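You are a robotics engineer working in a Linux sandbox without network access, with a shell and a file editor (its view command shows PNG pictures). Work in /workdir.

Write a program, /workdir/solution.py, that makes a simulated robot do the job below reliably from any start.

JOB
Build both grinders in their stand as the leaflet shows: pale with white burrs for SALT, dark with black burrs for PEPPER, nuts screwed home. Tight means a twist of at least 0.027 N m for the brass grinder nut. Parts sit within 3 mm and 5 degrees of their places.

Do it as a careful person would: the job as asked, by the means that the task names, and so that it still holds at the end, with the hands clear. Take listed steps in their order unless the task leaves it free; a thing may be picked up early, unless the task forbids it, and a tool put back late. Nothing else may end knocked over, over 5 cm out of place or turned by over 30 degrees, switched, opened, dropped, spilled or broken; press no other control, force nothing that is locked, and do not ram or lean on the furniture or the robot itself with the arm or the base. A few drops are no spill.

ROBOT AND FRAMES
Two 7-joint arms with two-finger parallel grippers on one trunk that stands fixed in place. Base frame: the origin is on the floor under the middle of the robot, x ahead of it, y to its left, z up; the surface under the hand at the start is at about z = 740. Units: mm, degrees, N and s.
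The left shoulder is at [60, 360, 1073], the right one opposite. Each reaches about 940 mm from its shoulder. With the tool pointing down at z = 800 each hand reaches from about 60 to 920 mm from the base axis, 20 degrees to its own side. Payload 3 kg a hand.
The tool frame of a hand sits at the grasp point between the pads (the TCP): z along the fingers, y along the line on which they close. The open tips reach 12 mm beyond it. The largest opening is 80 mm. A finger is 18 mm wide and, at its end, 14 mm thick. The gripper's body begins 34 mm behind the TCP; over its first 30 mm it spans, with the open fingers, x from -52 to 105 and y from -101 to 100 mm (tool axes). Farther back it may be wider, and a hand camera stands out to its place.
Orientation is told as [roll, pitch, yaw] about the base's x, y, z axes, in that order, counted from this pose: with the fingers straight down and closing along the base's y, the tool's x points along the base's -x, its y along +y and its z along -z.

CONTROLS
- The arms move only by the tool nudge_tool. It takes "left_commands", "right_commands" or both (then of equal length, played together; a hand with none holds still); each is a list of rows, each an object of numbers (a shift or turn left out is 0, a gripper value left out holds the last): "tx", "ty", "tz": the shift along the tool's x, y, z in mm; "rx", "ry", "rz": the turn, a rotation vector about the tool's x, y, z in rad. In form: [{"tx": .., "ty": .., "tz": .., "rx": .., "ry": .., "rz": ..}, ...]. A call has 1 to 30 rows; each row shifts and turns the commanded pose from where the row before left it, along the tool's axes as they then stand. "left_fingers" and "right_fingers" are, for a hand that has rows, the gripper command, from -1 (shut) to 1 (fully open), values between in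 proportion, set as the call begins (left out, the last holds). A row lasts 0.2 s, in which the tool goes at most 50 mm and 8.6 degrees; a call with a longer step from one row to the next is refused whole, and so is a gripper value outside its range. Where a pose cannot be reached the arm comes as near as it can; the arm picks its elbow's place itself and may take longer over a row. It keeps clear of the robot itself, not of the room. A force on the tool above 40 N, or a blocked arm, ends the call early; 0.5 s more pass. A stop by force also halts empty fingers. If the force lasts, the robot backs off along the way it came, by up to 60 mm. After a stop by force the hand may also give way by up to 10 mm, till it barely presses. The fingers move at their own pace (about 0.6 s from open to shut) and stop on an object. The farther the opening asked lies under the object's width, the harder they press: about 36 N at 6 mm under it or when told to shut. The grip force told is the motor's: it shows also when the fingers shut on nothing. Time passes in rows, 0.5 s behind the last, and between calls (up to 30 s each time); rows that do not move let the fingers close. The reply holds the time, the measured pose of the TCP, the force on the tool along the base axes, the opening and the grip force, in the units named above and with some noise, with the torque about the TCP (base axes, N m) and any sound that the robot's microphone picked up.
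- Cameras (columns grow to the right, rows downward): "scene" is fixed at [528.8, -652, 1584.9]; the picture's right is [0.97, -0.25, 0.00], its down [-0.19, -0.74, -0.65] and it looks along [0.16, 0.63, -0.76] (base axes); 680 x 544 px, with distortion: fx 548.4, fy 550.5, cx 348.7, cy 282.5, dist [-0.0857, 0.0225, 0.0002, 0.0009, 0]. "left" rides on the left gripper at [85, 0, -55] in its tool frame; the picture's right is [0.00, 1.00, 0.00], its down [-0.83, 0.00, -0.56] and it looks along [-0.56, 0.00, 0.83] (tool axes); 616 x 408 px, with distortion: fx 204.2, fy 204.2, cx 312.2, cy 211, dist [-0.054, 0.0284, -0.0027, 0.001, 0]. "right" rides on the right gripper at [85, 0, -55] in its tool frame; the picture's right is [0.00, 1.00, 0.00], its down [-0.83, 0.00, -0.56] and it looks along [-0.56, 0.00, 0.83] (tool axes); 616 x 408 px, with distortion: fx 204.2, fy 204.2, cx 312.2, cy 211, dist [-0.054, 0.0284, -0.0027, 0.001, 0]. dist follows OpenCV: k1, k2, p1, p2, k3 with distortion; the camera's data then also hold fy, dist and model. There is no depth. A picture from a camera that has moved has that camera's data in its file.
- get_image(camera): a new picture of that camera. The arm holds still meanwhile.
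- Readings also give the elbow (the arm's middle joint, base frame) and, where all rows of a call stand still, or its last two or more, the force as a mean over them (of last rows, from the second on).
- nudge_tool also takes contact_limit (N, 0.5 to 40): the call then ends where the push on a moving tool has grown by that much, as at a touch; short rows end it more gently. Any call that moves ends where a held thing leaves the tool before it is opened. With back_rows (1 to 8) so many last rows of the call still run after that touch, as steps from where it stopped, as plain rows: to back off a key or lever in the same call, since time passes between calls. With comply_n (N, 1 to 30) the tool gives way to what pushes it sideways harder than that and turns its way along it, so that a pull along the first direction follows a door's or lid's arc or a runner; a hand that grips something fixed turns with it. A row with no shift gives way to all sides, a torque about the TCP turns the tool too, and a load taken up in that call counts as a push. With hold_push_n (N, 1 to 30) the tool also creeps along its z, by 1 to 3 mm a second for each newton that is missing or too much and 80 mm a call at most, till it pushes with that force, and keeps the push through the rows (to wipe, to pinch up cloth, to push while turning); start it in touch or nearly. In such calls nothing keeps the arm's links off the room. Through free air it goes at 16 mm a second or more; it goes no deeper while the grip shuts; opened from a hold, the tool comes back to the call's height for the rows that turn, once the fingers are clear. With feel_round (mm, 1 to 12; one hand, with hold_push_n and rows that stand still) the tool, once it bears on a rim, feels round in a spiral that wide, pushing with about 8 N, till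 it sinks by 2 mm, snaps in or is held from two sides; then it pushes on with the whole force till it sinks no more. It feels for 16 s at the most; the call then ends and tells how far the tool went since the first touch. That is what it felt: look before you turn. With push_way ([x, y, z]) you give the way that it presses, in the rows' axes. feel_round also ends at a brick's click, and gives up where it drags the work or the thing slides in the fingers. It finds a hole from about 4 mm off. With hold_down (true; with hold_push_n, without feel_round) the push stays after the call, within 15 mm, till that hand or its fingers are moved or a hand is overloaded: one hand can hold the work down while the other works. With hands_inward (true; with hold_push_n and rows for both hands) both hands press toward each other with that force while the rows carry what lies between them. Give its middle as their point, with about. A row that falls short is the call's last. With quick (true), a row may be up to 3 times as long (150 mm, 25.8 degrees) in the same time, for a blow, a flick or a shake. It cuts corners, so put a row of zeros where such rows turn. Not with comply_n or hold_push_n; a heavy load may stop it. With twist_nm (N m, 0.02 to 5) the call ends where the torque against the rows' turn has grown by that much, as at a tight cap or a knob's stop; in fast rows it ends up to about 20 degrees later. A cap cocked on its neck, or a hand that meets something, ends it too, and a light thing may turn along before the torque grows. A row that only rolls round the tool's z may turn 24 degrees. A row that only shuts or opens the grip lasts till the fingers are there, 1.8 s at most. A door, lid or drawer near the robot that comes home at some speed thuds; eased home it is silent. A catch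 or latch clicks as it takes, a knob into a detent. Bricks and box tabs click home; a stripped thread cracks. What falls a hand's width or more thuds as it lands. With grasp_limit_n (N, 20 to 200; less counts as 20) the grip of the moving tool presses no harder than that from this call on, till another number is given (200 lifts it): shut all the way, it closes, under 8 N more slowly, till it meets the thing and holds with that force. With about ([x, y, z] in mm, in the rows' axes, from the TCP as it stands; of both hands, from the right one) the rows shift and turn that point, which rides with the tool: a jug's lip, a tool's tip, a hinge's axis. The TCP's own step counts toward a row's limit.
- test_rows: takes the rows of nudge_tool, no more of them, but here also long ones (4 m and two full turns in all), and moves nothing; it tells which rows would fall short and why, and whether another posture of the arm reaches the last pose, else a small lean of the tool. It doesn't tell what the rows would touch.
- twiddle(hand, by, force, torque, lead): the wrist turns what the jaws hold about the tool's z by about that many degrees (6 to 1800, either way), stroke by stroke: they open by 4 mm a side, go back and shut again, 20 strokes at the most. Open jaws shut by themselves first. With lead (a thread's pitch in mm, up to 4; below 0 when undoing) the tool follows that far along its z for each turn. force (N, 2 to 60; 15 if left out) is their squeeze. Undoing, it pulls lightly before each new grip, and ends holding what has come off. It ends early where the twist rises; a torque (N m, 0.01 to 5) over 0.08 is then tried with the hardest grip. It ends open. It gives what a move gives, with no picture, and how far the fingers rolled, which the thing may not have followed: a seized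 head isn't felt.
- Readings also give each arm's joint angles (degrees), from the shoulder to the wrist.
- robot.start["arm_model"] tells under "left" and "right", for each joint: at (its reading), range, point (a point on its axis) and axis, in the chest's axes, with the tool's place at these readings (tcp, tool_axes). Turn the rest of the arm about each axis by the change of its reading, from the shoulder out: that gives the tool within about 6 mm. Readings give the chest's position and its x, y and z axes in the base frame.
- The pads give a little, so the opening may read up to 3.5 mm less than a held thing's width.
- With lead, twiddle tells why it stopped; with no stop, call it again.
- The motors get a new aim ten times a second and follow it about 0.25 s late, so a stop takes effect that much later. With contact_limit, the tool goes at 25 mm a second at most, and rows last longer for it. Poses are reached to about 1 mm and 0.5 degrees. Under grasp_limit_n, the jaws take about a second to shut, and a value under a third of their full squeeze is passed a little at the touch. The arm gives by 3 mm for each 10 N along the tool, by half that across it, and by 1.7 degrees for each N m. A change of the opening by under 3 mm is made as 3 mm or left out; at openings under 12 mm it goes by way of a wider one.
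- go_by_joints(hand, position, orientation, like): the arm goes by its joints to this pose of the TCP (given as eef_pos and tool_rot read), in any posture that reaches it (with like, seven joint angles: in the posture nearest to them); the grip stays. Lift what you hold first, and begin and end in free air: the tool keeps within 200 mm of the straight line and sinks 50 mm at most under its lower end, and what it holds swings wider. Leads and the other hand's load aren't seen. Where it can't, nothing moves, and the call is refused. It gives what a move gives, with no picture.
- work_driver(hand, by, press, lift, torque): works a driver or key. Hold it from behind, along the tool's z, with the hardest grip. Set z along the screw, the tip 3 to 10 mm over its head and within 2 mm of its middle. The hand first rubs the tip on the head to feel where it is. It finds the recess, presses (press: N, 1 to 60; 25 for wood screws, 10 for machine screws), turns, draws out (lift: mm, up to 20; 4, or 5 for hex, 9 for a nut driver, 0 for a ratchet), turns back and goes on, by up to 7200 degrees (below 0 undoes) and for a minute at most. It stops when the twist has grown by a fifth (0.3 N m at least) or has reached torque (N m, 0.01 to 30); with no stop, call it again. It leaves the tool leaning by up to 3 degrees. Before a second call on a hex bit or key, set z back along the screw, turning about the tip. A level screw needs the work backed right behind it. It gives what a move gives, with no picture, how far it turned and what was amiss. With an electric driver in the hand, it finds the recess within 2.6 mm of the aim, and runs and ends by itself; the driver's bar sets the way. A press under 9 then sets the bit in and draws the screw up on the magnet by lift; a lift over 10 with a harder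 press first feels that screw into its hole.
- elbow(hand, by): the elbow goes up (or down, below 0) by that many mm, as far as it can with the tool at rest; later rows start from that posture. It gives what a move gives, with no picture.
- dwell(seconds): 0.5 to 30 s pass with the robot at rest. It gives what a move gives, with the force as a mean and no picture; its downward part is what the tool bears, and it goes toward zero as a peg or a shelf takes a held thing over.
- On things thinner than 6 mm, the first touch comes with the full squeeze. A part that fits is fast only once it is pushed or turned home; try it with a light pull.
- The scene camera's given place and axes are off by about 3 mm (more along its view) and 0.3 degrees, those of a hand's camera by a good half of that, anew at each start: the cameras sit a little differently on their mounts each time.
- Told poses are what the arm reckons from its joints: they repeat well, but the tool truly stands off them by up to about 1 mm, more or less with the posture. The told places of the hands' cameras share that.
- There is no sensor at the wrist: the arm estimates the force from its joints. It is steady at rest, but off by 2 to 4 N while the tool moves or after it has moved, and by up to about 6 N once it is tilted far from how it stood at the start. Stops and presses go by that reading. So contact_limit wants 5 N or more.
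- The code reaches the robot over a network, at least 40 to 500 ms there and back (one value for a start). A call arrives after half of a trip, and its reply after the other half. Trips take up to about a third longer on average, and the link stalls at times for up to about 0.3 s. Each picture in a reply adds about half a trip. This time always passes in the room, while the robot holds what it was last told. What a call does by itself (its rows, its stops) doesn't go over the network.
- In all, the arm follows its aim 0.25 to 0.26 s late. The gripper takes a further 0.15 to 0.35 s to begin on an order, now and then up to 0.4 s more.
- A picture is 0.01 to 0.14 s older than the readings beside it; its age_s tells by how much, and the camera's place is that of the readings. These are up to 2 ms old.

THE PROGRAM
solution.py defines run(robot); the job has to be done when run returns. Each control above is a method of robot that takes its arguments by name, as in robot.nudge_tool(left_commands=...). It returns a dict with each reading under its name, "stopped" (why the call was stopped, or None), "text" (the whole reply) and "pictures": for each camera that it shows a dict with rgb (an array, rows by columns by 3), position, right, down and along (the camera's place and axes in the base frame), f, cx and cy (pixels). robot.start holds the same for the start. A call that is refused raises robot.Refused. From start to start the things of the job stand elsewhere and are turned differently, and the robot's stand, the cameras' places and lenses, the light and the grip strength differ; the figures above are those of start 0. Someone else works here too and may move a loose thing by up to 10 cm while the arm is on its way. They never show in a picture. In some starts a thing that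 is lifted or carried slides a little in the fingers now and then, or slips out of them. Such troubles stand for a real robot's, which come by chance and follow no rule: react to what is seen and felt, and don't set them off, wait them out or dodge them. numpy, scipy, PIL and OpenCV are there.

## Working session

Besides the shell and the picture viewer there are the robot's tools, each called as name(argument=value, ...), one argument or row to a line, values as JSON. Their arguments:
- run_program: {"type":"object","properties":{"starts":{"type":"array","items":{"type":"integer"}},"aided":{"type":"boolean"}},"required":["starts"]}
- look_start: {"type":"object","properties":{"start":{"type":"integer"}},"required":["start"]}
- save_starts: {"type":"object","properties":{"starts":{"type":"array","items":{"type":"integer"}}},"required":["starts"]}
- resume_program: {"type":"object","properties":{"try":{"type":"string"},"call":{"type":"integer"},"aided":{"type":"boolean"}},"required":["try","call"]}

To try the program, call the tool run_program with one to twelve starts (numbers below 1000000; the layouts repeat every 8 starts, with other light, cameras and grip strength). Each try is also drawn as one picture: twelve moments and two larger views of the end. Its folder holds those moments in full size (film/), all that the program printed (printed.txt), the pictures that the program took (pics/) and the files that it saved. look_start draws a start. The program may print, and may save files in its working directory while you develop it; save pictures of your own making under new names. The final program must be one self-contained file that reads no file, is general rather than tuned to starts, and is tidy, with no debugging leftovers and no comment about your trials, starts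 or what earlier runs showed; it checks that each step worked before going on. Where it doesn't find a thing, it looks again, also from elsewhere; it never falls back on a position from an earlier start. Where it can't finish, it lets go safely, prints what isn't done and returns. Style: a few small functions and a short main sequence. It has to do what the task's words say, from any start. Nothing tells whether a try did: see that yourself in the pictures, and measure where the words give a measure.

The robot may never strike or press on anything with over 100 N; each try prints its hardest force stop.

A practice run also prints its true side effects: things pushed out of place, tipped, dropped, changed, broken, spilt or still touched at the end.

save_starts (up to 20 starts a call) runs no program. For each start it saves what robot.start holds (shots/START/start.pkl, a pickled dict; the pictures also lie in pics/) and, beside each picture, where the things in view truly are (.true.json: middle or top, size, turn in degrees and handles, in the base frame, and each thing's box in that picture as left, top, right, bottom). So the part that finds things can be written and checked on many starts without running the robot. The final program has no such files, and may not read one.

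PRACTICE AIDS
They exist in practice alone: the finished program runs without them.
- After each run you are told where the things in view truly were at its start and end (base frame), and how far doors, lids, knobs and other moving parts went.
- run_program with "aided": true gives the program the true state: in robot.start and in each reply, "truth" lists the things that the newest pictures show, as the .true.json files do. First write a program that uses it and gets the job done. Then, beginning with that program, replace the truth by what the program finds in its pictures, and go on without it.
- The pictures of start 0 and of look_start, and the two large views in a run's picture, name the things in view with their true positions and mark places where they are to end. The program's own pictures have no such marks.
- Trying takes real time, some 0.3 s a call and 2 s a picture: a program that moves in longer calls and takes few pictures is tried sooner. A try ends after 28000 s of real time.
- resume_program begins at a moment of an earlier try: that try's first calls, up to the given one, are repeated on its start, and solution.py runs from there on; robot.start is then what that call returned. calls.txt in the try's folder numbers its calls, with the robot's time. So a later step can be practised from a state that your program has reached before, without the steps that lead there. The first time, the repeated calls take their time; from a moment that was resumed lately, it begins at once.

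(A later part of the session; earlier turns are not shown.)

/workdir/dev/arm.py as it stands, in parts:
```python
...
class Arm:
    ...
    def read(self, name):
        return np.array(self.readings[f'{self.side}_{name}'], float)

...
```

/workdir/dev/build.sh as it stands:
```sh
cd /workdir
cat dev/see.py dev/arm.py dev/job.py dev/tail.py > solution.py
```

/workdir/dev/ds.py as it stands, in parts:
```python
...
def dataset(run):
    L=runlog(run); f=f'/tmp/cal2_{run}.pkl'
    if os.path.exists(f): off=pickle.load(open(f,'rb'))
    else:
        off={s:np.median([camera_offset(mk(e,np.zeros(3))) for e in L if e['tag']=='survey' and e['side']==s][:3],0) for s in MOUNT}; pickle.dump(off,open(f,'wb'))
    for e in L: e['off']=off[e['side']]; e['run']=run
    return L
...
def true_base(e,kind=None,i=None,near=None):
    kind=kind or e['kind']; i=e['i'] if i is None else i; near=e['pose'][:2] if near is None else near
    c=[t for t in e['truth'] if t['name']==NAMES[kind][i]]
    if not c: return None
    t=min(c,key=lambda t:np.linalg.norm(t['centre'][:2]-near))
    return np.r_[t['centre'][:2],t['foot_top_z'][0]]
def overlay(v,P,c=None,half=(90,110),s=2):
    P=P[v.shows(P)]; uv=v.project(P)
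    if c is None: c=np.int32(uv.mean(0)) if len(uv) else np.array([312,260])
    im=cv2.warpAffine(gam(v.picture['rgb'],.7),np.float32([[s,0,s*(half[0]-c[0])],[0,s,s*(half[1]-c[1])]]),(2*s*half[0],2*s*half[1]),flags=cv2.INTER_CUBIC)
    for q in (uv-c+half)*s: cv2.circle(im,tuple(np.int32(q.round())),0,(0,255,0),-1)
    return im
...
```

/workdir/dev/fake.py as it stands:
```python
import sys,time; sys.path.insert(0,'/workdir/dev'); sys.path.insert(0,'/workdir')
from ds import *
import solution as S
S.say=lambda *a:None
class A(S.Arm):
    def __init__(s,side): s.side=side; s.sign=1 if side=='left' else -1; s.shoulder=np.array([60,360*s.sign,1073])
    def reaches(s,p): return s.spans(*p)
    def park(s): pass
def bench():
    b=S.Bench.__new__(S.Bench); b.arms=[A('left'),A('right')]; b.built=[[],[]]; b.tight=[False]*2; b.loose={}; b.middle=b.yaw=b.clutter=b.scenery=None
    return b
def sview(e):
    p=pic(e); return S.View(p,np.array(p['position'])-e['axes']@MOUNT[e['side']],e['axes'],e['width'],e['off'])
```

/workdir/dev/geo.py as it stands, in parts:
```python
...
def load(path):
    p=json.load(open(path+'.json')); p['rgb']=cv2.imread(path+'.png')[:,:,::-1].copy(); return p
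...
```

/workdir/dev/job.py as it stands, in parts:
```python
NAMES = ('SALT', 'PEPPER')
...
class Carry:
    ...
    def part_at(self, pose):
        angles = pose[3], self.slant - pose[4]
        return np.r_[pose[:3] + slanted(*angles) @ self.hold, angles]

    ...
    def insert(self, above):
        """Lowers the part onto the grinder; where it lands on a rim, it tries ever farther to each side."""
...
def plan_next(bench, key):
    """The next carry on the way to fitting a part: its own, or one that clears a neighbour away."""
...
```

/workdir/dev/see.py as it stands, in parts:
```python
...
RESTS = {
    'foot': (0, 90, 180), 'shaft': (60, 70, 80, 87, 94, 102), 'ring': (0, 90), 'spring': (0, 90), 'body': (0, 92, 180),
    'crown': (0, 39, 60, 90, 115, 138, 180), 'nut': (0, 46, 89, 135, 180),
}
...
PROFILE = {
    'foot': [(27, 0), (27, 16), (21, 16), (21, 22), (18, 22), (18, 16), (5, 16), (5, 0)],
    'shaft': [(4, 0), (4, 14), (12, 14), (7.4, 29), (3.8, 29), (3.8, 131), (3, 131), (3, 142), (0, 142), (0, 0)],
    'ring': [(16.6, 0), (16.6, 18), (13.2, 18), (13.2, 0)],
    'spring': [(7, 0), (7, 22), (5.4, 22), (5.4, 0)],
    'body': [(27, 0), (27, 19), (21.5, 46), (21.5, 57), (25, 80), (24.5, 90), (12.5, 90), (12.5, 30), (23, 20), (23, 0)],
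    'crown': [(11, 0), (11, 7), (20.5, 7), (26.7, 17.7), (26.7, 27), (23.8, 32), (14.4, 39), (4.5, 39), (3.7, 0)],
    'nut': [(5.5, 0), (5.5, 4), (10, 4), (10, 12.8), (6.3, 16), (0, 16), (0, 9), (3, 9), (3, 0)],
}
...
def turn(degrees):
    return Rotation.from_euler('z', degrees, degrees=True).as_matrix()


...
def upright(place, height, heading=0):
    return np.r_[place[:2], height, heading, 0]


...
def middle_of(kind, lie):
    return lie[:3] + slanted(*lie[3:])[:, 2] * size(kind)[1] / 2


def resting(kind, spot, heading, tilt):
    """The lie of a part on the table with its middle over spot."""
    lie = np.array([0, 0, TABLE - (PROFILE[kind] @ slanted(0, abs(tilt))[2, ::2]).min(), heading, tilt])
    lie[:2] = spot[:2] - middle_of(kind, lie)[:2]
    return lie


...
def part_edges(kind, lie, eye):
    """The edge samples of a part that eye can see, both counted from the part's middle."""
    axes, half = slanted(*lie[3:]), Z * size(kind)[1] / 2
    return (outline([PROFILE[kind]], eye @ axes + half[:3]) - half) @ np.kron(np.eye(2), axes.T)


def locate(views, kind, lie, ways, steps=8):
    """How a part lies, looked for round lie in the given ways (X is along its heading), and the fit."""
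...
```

```bash
cd /workdir && cat > /tmp/t6.py <<'E'
import sys; sys.path.insert(0,'/workdir/dev')
from fake import *
import collections
R=collections.defaultdict(list)
for run in ['025_start%d'%k for k in range(8,16)][int(sys.argv[1])::2]:
    L=dataset(run)
    for e in L:
        if e['tag'] in('hover','low','gripped','target','entry','check','nut','done') and e['truth']:
            kind=e.get('kind','nut'); i=e.get('i',0)
            b=true_base(e,kind,i)
            if b is None: continue
            t=min([t for t in e['truth'] if t['name']==NAMES[kind][i]],key=lambda t:np.linalg.norm(t['centre'][:2]-b[:2]))
            if t['tilt']>3 or np.linalg.norm(b[:2]-e['pose'][:2])>120: continue
            v=sview(e); lie=S.upright(b,b[2],e['pose'][3])
            f,q=S.locate([v],kind,lie,[3*S.X,3*S.Y])
            f2,q2=S.locate([v],kind,f,[8*S.X,12*S.Z])
            R[kind,e['tag']].append(np.r_[(f-lie)[:3]@S.turn(e['pose'][3]),q,q2-q])
pickle.dump(dict(R),open(f'/tmp/R{sys.argv[1]}.pkl','wb'))
E
export OMP_NUM_THREADS=1; (python /tmp/t6.py 0 > /tmp/o0 2>&1 & python /tmp/t6.py 1 > /tmp/o1 2>&1; wait); cat /tmp/o0 /tmp/o1; python - <<'E'
import pickle,numpy as np
np.set_printoptions(precision=2,suppress=True,linewidth=200)
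A,B=[pickle.load(open(f'/tmp/R{k}.pkl','rb')) for k in (0,1)]
for k in sorted(set(A)|set(B)):
    r=np.array(A.get(k,[])+B.get(k,[])); print(k,len(r),'mean',r[:,:2].mean(0),'sd',r[:,:2].std(0),'max',abs(r[:,:2]).max(0),'q %.2f..%.2f'%(r[:,3].min(),r[:,3].max()),'gain %.2f'%r[:,4].max())
E
```

```text
('body', 'check') 10 mean [-0.5   0.28] sd [0.25 0.4 ] max [1.03 0.76] q 0.47..0.59 gain 0.01
('body', 'entry') 10 mean [-0.14  0.31] sd [0.32 0.63] max [0.59 1.27] q 0.39..0.49 gain 0.02
('body', 'gripped') 12 mean [0.05 0.32] sd [0.25 0.57] max [0.39 1.41] q 0.42..0.51 gain 0.01
('body', 'hover') 12 mean [-0.53  0.36] sd [0.31 0.6 ] max [1.1  1.42] q 0.52..0.72 gain 0.00
('body', 'low') 12 mean [-0.46  0.13] sd [0.27 0.52] max [0.92 1.02] q 0.48..0.59 gain 0.01
('body', 'target') 10 mean [-0.46  0.32] sd [0.33 0.49] max [1.08 0.95] q 0.46..0.56 gain 0.01
('crown', 'check') 10 mean [-0.7   0.15] sd [0.61 0.61] max [1.53 1.5 ] q 0.52..0.57 gain 0.03
('crown', 'entry') 10 mean [-0.88  0.09] sd [0.5 0.3] max [1.64 0.69] q 0.44..0.61 gain 0.08
('crown', 'gripped') 11 mean [-0.3  -0.06] sd [0.27 0.4 ] max [0.67 1.15] q 0.44..0.59 gain 0.08
('crown', 'hover') 11 mean [-0.    0.64] sd [0.47 0.85] max [0.7  2.53] q 0.46..0.72 gain 0.02
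('crown', 'low') 11 mean [-0.39  0.24] sd [0.37 0.61] max [0.89 1.31] q 0.49..0.65 gain 0.03
('crown', 'target') 10 mean [-0.8  -0.01] sd [0.5  0.42] max [1.57 1.17] q 0.49..0.62 gain 0.06
('foot', 'check') 16 mean [-0.79  0.65] sd [0.81 0.72] max [2.27 1.72] q 0.47..0.56 gain 0.01
('foot', 'entry') 18 mean [-0.61  0.25] sd [0.37 0.64] max [1.31 1.8 ] q 0.46..0.55 gain 0.01
('foot', 'gripped') 19 mean [-0.18  0.18] sd [0.48 0.4 ] max [1.38 1.47] q 0.42..0.57 gain 0.01
('foot', 'hover') 21 mean [-0.92  0.67] sd [0.6  0.85] max [2.49 2.48] q 0.44..0.55 gain 0.01
('foot', 'low') 21 mean [-0.28  0.2 ] sd [0.43 0.62] max [1.4  1.38] q 0.45..0.61 gain 0.01
('foot', 'target') 19 mean [-0.77  0.44] sd [0.57 0.5 ] max [1.97 1.76] q 0.42..0.59 gain 0.01
('nut', 'check') 8 mean [-1.25  0.12] sd [0.34 0.45] max [1.83 1.22] q 0.45..0.53 gain 0.00
('nut', 'done') 8 mean [-1.81  0.47] sd [0.3  0.61] max [2.29 1.37] q 0.50..0.55 gain 0.01
('nut', 'entry') 10 mean [-1.46  0.16] sd [0.43 0.66] max [2.15 1.26] q 0.43..0.52 gain 0.05
('nut', 'gripped') 10 mean [-1.57  0.01] sd [0.46 0.37] max [2.34 0.82] q 0.43..0.53 gain 0.01
('nut', 'hover') 10 mean [-0.46  0.43] sd [0.47 0.72] max [1.24 1.35] q 0.52..0.65 gain 0.01
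('nut', 'low') 10 mean [-1.63 -0.06] sd [0.48 0.48] max [2.34 0.78] q 0.50..0.57 gain 0.01
('nut', 'nut') 8 mean [-2.45  0.12] sd [0.37 0.53] max [3.16 1.  ] q 0.38..0.55 gain 0.06
('nut', 'target') 10 mean [-1.29  0.  ] sd [0.6  0.61] max [1.99 1.09] q 0.38..0.50 gain 0.02
('ring', 'check') 14 mean [-0.44  1.05] sd [1.4  1.22] max [2.85 3.5 ] q 0.45..0.66 gain 0.04
('ring', 'entry') 14 mean [-0.65  0.13] sd [0.22 0.53] max [1.15 1.44] q 0.38..0.58 gain 0.01
('ring', 'gripped') 15 mean [-0.72  0.33] sd [0.36 0.47] max [1.36 1.55] q 0.33..0.54 gain 0.02
('ring', 'hover') 15 mean [0.04 0.81] sd [0.78 0.6 ] max [1.79 2.12] q 0.44..0.78 gain 0.01
('ring', 'low') 15 mean [-0.41  0.34] sd [0.37 0.44] max [1.03 1.09] q 0.40..0.66 gain 0.01
('ring', 'target') 14 mean [-0.74 -0.02] sd [0.46 0.5 ] max [1.57 1.11] q 0.39..0.55 gain 0.02
('shaft', 'check') 14 mean [0.08 0.56] sd [0.26 0.51] max [0.47 1.26] q 0.45..0.58 gain 0.01
('shaft', 'entry') 14 mean [0.12 0.35] sd [0.42 0.42] max [0.96 1.31] q 0.44..0.56 gain 0.05
('shaft', 'gripped') 19 mean [0.11 0.01] sd [0.27 0.5 ] max [0.62 0.98] q 0.42..0.51 gain 0.02
('shaft', 'hover') 19 mean [0.39 0.35] sd [0.4  0.61] max [1.36 1.2 ] q 0.44..0.50 gain 0.00
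('shaft', 'low') 19 mean [0.41 0.27] sd [0.43 0.51] max [1.35 1.15] q 0.43..0.50 gain 0.01
('shaft', 'target') 14 mean [0.18 0.31] sd [0.37 0.46] max [0.85 1.16] q 0.46..0.54 gain 0.04
('spring', 'check') 14 mean [-1.89  1.09] sd [1.2  1.86] max [3.56 3.58] q 0.37..0.50 gain 0.06
('spring', 'entry') 14 mean [-0.63  0.  ] sd [0.71 0.47] max [1.88 0.93] q 0.43..0.67 gain 0.05
('spring', 'gripped') 14 mean [-0.1   0.05] sd [1.21 0.65] max [3.34 1.21] q 0.31..0.54 gain 0.03
('spring', 'hover') 14 mean [-0.26  0.82] sd [0.83 0.8 ] max [2.07 2.35] q 0.49..0.60 gain 0.02
('spring', 'low') 14 mean [-0.43  0.25] sd [0.51 0.34] max [1.44 1.1 ] q 0.42..0.59 gain 0.02
('spring', 'target') 14 mean [-0.71  0.32] sd [0.55 0.61] max [1.63 1.14] q 0.41..0.61 gain 0.04
```

```bash
cd /workdir && cat > /tmp/t7.py <<'E'
import sys; sys.path.insert(0,'/workdir/dev')
from fake import *
np.set_printoptions(precision=0,suppress=True,linewidth=200)
rng=np.random.default_rng(int(sys.argv[1]))
loose,mid,yaw,cl,sc=pickle.load(open('/tmp/B16.pkl','rb'))
cases=[(k,t) for k in S.PARTS for t in S.RESTS[k] if t]
for kind,tilt in cases[int(sys.argv[1])::2]:
  for trial in range(3):
    b=bench(); b.middle,b.yaw,b.clutter=mid,yaw,cl
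    b.built=[list(S.PARTS)[:list(S.PARTS).index(kind)] for i in (0,1)]
    b.loose={(kind,0):S.resting(kind,np.array([rng.uniform(640,880),rng.choice([-1,1])*rng.uniform(180,400)]),rng.uniform(0,360),tilt)}
    out=[f'{kind} {tilt} at {b.loose[kind,0][[0,1,3]]}']; t0=time.time()
    for step in range(6):
        try: c=S.plan_next(b,(kind,0))
        except S.Trouble as e: out.append('!!'+str(e)); break
        lie=c.part_at(c.put)
        out.append(f'{c.arm.side[0]} L{c.take[4]:.0f}->{c.put[4]:.0f} tilt {lie[4]:.0f} h{-c.hold[2]:.0f}'+' FIT'*(not c.to_table))
        if not c.to_table: break
        t=lie[4]; t=(t+180)%360-180
        r=min(S.RESTS[kind],key=lambda r:abs(r-abs(t)))
        if kind=='shaft': r=94
        b.loose[kind,0]=S.resting(kind,S.middle_of(kind,lie),lie[3]+180*(t<0),r)
    print(' | '.join(out),'%.0fs'%(time.time()-t0),flush=True)
E
export OMP_NUM_THREADS=1; (python /tmp/t7.py 0 > /tmp/p0 2>&1 & python /tmp/t7.py 1 > /tmp/p1 2>&1; wait); cat /tmp/p0 /tmp/p1
```

```text
foot 90 at [782. 188.   6.] | l L10->10 tilt 90 h9 | l L-30->46 tilt 14 h9 | l L10->10 tilt 0 h23 FIT 0s
foot 90 at [ 844. -374.  218.] | r L-30->46 tilt 14 h9 | r L10->10 tilt 0 h23 FIT 0s
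foot 90 at [811. 396. 294.] | l L10->10 tilt -90 h9 | l L50->-26 tilt -14 h9 | l L10->10 tilt 0 h23 FIT 0s
shaft 60 at [581. 356.  12.] | l L10->-50 tilt 0 h120 FIT 3s
shaft 60 at [875. 386. 195.] | l L10->-50 tilt -0 h105 FIT 2s
shaft 60 at [ 651. -284.   10.] | r L10->-50 tilt 0 h120 FIT 3s
shaft 80 at [ 722. -276.  222.] | r L20->-59 tilt 0 h105 FIT 1s
shaft 80 at [663. 408. 353.] | l L20->-59 tilt 0 h105 FIT 1s
shaft 80 at [858. 287. 140.] | l L20->-59 tilt 0 h105 FIT 1s
shaft 94 at [742. 350. 189.] | l L35->-59 tilt 0 h104 FIT 2s
shaft 94 at [ 650. -347.  336.] | r L0->0 tilt 94 h45 | r L35->-59 tilt 0 h104 FIT 3s
shaft 94 at [ 757. -369.  116.] | r L35->-59 tilt 0 h104 FIT 2s
ring 90 at [776. 272. 320.] | l L10->10 tilt -90 h13 | l L50->-26 tilt -14 h13 | l L20->20 tilt 0 h18 FIT 0s
ring 90 at [ 687. -322.   30.] | r L10->10 tilt -90 h9 | r L50->-26 tilt -14 h13 | r L20->20 tilt 0 h18 FIT 0s
ring 90 at [ 833. -226.  316.] | !!no hand gets at the ring for SALT 0s
body 92 at [628. 218.  54.] | l L40->-52 tilt 0 h80 | l L45->45 tilt 0 h85 FIT 1s
body 92 at [705. 216.  19.] | l L-20->58 tilt 14 h51 | l L45->45 tilt 0 h85 FIT 1s
body 92 at [699. 199.  33.] | l L-25->60 tilt 7 h80 | l L45->45 tilt 0 h85 FIT 2s
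crown 39 at [775. 316.  72.] | l L10->49 tilt 0 h22 | l L15->15 tilt 0 h23 FIT 0s
crown 39 at [ 856. -268.   38.] | !!no hand gets at the crown for SALT 0s
crown 39 at [779. 280. 344.] | l L10->49 tilt 0 h22 | l L15->15 tilt 0 h23 FIT 0s
crown 90 at [774. 287. 223.] | l L-35->55 tilt 0 h22 | l L15->15 tilt 0 h23 FIT 0s
crown 90 at [878. 301. 273.] | !!no hand gets at the crown for SALT 0s
crown 90 at [755. 315. 283.] | l L50->-33 tilt -7 h22 | l L15->15 tilt 0 h23 FIT 0s
crown 138 at [ 728. -331.  336.] | r L10->58 tilt 90 h22 | r L-35->55 tilt -0 h22 | r L15->15 tilt 0 h23 FIT 0s
crown 138 at [656. 346. 334.] | l L10->58 tilt 90 h22 | l L-35->55 tilt -0 h22 | l L15->15 tilt 0 h23 FIT 0s
crown 138 at [859. 372. 353.] | l L10->58 tilt 90 h22 | l L-35->55 tilt -0 h22 | l L15->15 tilt 0 h23 FIT 0s
nut 46 at [ 864. -212.  350.] | !!no hand gets at the nut for SALT 0s
nut 46 at [ 853. -291.   84.] | !!no hand gets at the nut for SALT 0s
nut 46 at [833. 377.  96.] | l L35->-11 tilt -0 h14 | l L15->15 tilt 0 h17 FIT 0s
nut 135 at [764. 383.  15.] | l L0->45 tilt 90 h7 | l L-25->50 tilt 14 h11 | l L15->15 tilt 0 h17 FIT 1s
nut 135 at [ 810. -316.   10.] | r L5->43 tilt 97 h5 | r L-25->50 tilt 14 h11 | r L15->15 tilt 0 h17 FIT 1s
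nut 135 at [ 818. -346.  185.] | r L25->-20 tilt -90 h5 | r L50->-25 tilt -14 h11 | r L15->15 tilt 0 h17 FIT 1s
foot 180 at [763. 212. 342.] | l L-30->60 tilt 90 h3 | l L-30->46 tilt 14 h9 | l L10->10 tilt 0 h23 FIT 1s
foot 180 at [715. 273. 298.] | l L-30->60 tilt 90 h3 | l L-30->46 tilt 14 h9 | l L10->10 tilt 0 h23 FIT 1s
foot 180 at [738. 186. 271.] | l L-30->60 tilt -270 h3 | l L-30->46 tilt 14 h9 | l L10->10 tilt 0 h23 FIT 1s
shaft 70 at [753. 317. 284.] | l L10->-60 tilt 0 h120 FIT 1s
shaft 70 at [ 767. -248.  145.] | r L10->-60 tilt 0 h105 FIT 3s
shaft 70 at [ 689. -171.  270.] | r L10->-60 tilt 0 h120 FIT 2s
shaft 87 at [ 638. -379.  346.] | r L10->3 tilt 94 h45 | r L35->-59 tilt 0 h104 FIT 3s
shaft 87 at [ 826. -369.  100.] | r L-35->-28 tilt -94 h121 | r L35->-59 tilt 0 h104 FIT 5s
shaft 87 at [ 626. -341.   42.] | r L30->-57 tilt 0 h120 FIT 1s
shaft 102 at [842. 396. 221.] | l L45->-57 tilt 0 h104 FIT 2s
shaft 102 at [ 927. -314.  165.] | r L45->-57 tilt 0 h118 FIT 4s
shaft 102 at [ 613. -266.  307.] | r L45->-57 tilt 0 h104 FIT 2s
spring 90 at [793. 365. 183.] | l L-25->51 tilt 14 h15 | l L20->20 tilt 0 h19 FIT 1s
spring 90 at [ 756. -354.   53.] | r L45->-31 tilt -14 h15 | r L20->20 tilt 0 h19 FIT 0s
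spring 90 at [ 833. -363.   69.] | r L0->0 tilt -90 h11 | r L50->-26 tilt -14 h15 | r L20->20 tilt 0 h19 FIT 1s
body 180 at [833. 222.  29.] | l L-35->55 tilt 90 h10 | l L-20->58 tilt 14 h51 | l L45->45 tilt 0 h85 FIT 3s
body 180 at [845. 373. 170.] | l L-35->55 tilt 90 h10 | l L-20->58 tilt 14 h51 | l L45->45 tilt 0 h85 FIT 2s
body 180 at [706. 182. 232.] | l L-35->55 tilt -270 h10 | l L-20->58 tilt 14 h51 | l L45->45 tilt 0 h85 FIT 4s
crown 60 at [ 809. -258.   77.] | !!no hand gets at the crown for SALT 0s
crown 60 at [777. 361. 347.] | l L-10->50 tilt 0 h22 | l L15->15 tilt 0 h23 FIT 0s
crown 60 at [ 691. -385.  152.] | r L30->-30 tilt 0 h22 | r L15->15 tilt 0 h23 FIT 0s
crown 115 at [ 790. -170.  242.] | r L10->35 tilt 90 h22 | r L-35->55 tilt -0 h22 | r L15->15 tilt 0 h23 FIT 0s
crown 115 at [870. 390. 238.] | l L10->-15 tilt -90 h22 | l L-35->55 tilt -0 h22 | l L15->15 tilt 0 h23 FIT 0s
crown 115 at [695. 332.  76.] | l L10->35 tilt 90 h22 | l L-35->55 tilt -0 h22 | l L15->15 tilt 0 h23 FIT 0s
crown 180 at [ 840. -362.   59.] | r L-30->60 tilt -270 h20 | r L-35->55 tilt -0 h22 | r L15->15 tilt 0 h23 FIT 1s
crown 180 at [ 730. -250.  249.] | r L-30->60 tilt 90 h20 | r L-35->55 tilt -0 h22 | r L15->15 tilt 0 h23 FIT 2s
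crown 180 at [683. 181.  94.] | l L-30->60 tilt -270 h20 | l L-35->55 tilt -0 h22 | l L15->15 tilt 0 h23 FIT 3s
nut 89 at [ 746. -197.  228.] | r L-25->50 tilt 14 h11 | r L15->15 tilt 0 h17 FIT 1s
nut 89 at [ 739. -327.  155.] | r L50->-25 tilt -14 h11 | r L15->15 tilt 0 h17 FIT 0s
nut 89 at [845. 327. 292.] | l L0->0 tilt -89 h8 | l L50->-25 tilt -14 h11 | l L15->15 tilt 0 h17 FIT 0s
nut 180 at [722. 223. 359.] | l L50->-26 tilt 256 h-2 | l L50->-25 tilt -14 h11 | l L15->15 tilt 0 h17 FIT 3s
nut 180 at [698. 237.  26.] | l L50->-26 tilt 256 h-2 | l L50->-25 tilt -14 h11 | l L15->15 tilt 0 h17 FIT 4s
nut 180 at [702. 334.  46.] | l L50->-26 tilt 256 h-2 | l L50->-25 tilt -14 h11 | l L15->15 tilt 0 h17 FIT 2s
```

```bash
cd /workdir && grep -n -A10 "^PROFILE" dev/see3.py && grep -n "sharp" dev/see3.py && cat dev/mont.py && cat > /tmp/t8.py <<'E'
import sys; sys.path.insert(0,'/workdir/dev')
from fake import *
ims=[]
for run in ['025_start9','025_start11','025_start12','025_start14']:
    L=dataset(run); seen=set()
    for e in L:
        if e['tag'] in('low','gripped','entry','nut','done') and e['truth'] and e.get('kind','nut')=='nut' and e['tag'] not in seen:
            seen.add(e['tag']); b=true_base(e,'nut',0); v=sview(e); lie=S.upright(b,b[2]); m=S.middle_of('nut',lie)
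            ims.append(overlay(v,m+S.part_edges('nut',lie,v.eye-m)[:,:3],half=(32,32),s=5))
print(len(ims))
rows=[np.hstack(ims[k:k+5]) for k in range(0,len(ims)-4,5)]
cv2.imwrite('/tmp/nut.png',np.vstack(rows)[:,:,::-1])
E
python /tmp/t8.py
```

```text
34:PROFILE = {
35-    'foot': [(27, 0), (27, 16), (21, 16), (21, 22), (18, 22), (18, 16), (5, 16), (5, 0)],
36-    'shaft': [(4, 0), (4, 14), (12, 14), (7.4, 29), (3.8, 29), (3.8, 131), (3, 131), (3, 142), (0, 142)],
37-    'ring': [(16.6, 0), (16.6, 18), (13.2, 18), (13.2, 0)],
38-    'spring': [(7, 0), (7, 22), (5.4, 22), (5.4, 0)],
39-    'body': [(27, 0), (27, 19), (21.5, 46), (21.5, 57), (25, 80), (24.5, 90), (12.5, 90), (12.5, 0)],
40-    'crown': [(10, 0), (10, 7), (20.5, 7), (26.7, 17.7), (26.7, 27), (23.8, 32), (14.4, 39), (4.5, 39), (4.5, 0)],
41-    'nut': [(5, 0), (5, 4.5), (10, 4.5), (10, 13.7), (6.8, 17), (0, 17)],
42-}
43-POCKET = [(39, 0), (39, 22), (27.5, 22), (27.5, 14), (0, 14), (0, 0)]
44-POCKETS = np.array([(-50, 0, 0), (50, 0, 0)])
138:    """Edge samples (point, direction) on the silhouette and the sharp rims of a round part, as seen from eye."""
147:    sharp = (normal[1:] * normal[:-1]).sum(-1) < 0.5
149:    i, j = np.nonzero(thinned & ((facing[1:] != facing[:-1]) | (facing[1:] & sharp)))
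import cv2,numpy as np,sys
def mont(ims,cols,out='/workdir/pics/m.png',labels=None):
    h=max(i.shape[0] for i in ims);w=max(i.shape[1] for i in ims)
    rows=(len(ims)+cols-1)//cols
    M=np.zeros((rows*h,cols*w,3),np.uint8)
    for k,i in enumerate(ims):
        if i.ndim==2: i=cv2.cvtColor(i,cv2.COLOR_GRAY2BGR)
        i=np.ascontiguousarray(i)
        if labels: cv2.putText(i,str(labels[k]),(3,14),0,0.45,(0,255,255),1)
        M[k//cols*h:k//cols*h+i.shape[0],k%cols*w:k%cols*w+i.shape[1]]=i
    cv2.imwrite(out,M)
if __name__=='__main__':
    import os
    cols=int(sys.argv[1]); out=sys.argv[2]
    mont([cv2.imread(f) for f in sys.argv[3:]],cols,out,[os.path.basename(f) for f in sys.argv[3:]])
20
```

View /tmp/nut.png

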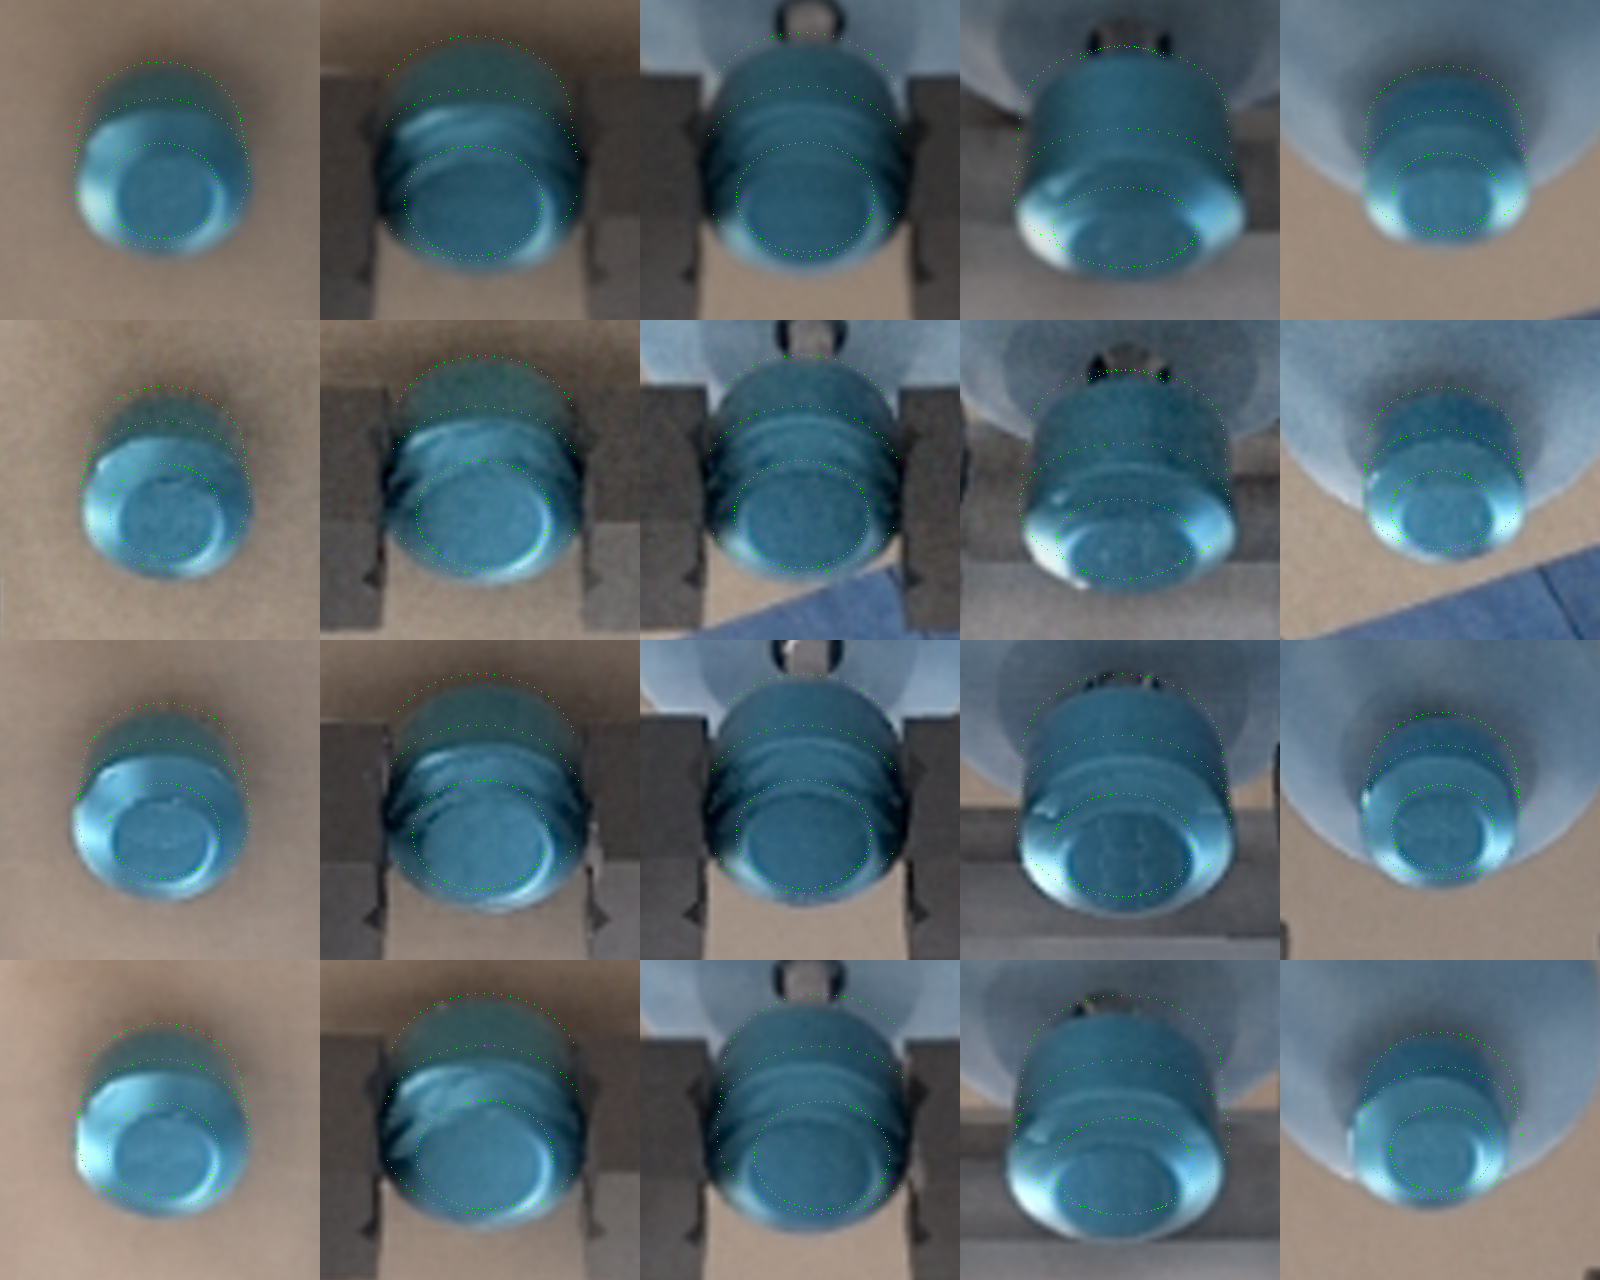

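```bash
cd /workdir && cat > /tmp/t9.py <<'E'
import sys; sys.path.insert(0,'/workdir/dev')
from fake import *
import collections
D=[]
for run in ['025_start%d'%k for k in range(8,16)]:
    for e in dataset(run):
        if e['tag'] in('low','gripped','entry','nut','done','check') and e['truth'] and e.get('kind','nut')=='nut':
            b=true_base(e,'nut',0)
            if b is not None and np.linalg.norm(b[:2]-e['pose'][:2])<120: D.append((e['tag'],sview(e),S.upright(b,b[2],e['pose'][3])))
def test(p):
    r,a,b,rt,h=p
    S.PROFILE['nut']=[(5.5,0),(5.5,a),(r,a),(r,b),(rt,h),(0,h),(0,9),(3,9),(3,0)]
    R=collections.defaultdict(list)
    for tag,v,lie in D:
        f,q=S.locate([v],'nut',lie,[3*S.X,3*S.Y],5); R[tag].append(np.r_[((f-lie)[:3]@S.turn(lie[3]))[0],q])
    print(p,' '.join(f'{t} {np.mean(x,0)[0]:.2f}±{np.std(x,0)[0]:.2f} q{np.mean(x,0)[1]:.2f}' for t,x in R.items()),flush=True)
for p in [(10,4,12.8,6.3,16),(10,4.5,13.7,6.8,17),(9.7,4.5,13.7,5.7,17),(9.7,4,13.5,5.5,16.5),(9.5,4,13.5,5.5,16),(10,5,14.3,5.8,17.3),(9.7,4.5,14.2,5.5,17),(9.5,4,14,5.5,16.5)]: test(p)
E
python /tmp/t9.py
```

```text
(10, 4, 12.8, 6.3, 16) low -1.57±0.41 q0.53 gripped -1.58±0.46 q0.48 entry -1.47±0.46 q0.47 check -1.40±0.56 q0.50 nut -2.44±0.36 q0.46 done -1.82±0.29 q0.52
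(10, 4.5, 13.7, 6.8, 17) low -1.10±0.41 q0.53 gripped -0.82±0.41 q0.48 entry -0.82±0.41 q0.47 check -1.19±0.52 q0.49 nut -1.58±0.40 q0.47 done -1.34±0.29 q0.50
(9.7, 4.5, 13.7, 5.7, 17) low -0.66±0.41 q0.53 gripped -0.62±0.49 q0.47 entry -0.59±0.50 q0.46 check -0.89±0.99 q0.50 nut -1.28±0.41 q0.47 done -0.98±0.24 q0.53
(9.7, 4, 13.5, 5.5, 16.5) low -0.83±0.42 q0.53 gripped -0.71±0.41 q0.47 entry -0.72±0.42 q0.50 check -0.67±0.39 q0.52 nut -1.57±0.34 q0.48 done -1.01±0.32 q0.51
(9.5, 4, 13.5, 5.5, 16) low -0.67±0.44 q0.52 gripped -0.52±0.44 q0.44 entry -0.56±0.42 q0.48 check -0.63±0.24 q0.50 nut -1.42±0.40 q0.45 done -0.87±0.36 q0.50
(10, 5, 14.3, 5.8, 17.3) low -0.55±0.40 q0.53 gripped -0.29±0.41 q0.48 entry -0.38±0.52 q0.52 check -0.70±0.58 q0.53 nut -0.94±0.42 q0.50 done -0.55±0.26 q0.52
(9.7, 4.5, 14.2, 5.5, 17) low -0.44±0.42 q0.53 gripped -0.25±0.40 q0.47 entry -0.25±0.40 q0.51 check -0.32±0.36 q0.52 nut -0.95±0.37 q0.49 done -0.54±0.32 q0.52
(9.5, 4, 14, 5.5, 16.5) low -0.44±0.41 q0.52 gripped -0.27±0.42 q0.46 entry -0.32±0.43 q0.49 check -0.36±0.29 q0.51 nut -1.14±0.39 q0.48 done -0.60±0.33 q0.50
```

```bash
cd /workdir && python - <<'E'
s=open('dev/see.py').read()
s=s.replace("'nut': [(5.5, 0), (5.5, 4), (10, 4), (10, 12.8), (6.3, 16), (0, 16), (0, 9), (3, 9), (3, 0)],","'nut': [(5.5, 0), (5.5, 4.5), (9.7, 4.5), (9.7, 14.2), (5.5, 17), (0, 17), (0, 9), (3, 9), (3, 0)],")
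open('dev/see.py','w').write(s)
E
sh dev/build.sh && python -c "import solution"
```

```text
(no output)
```

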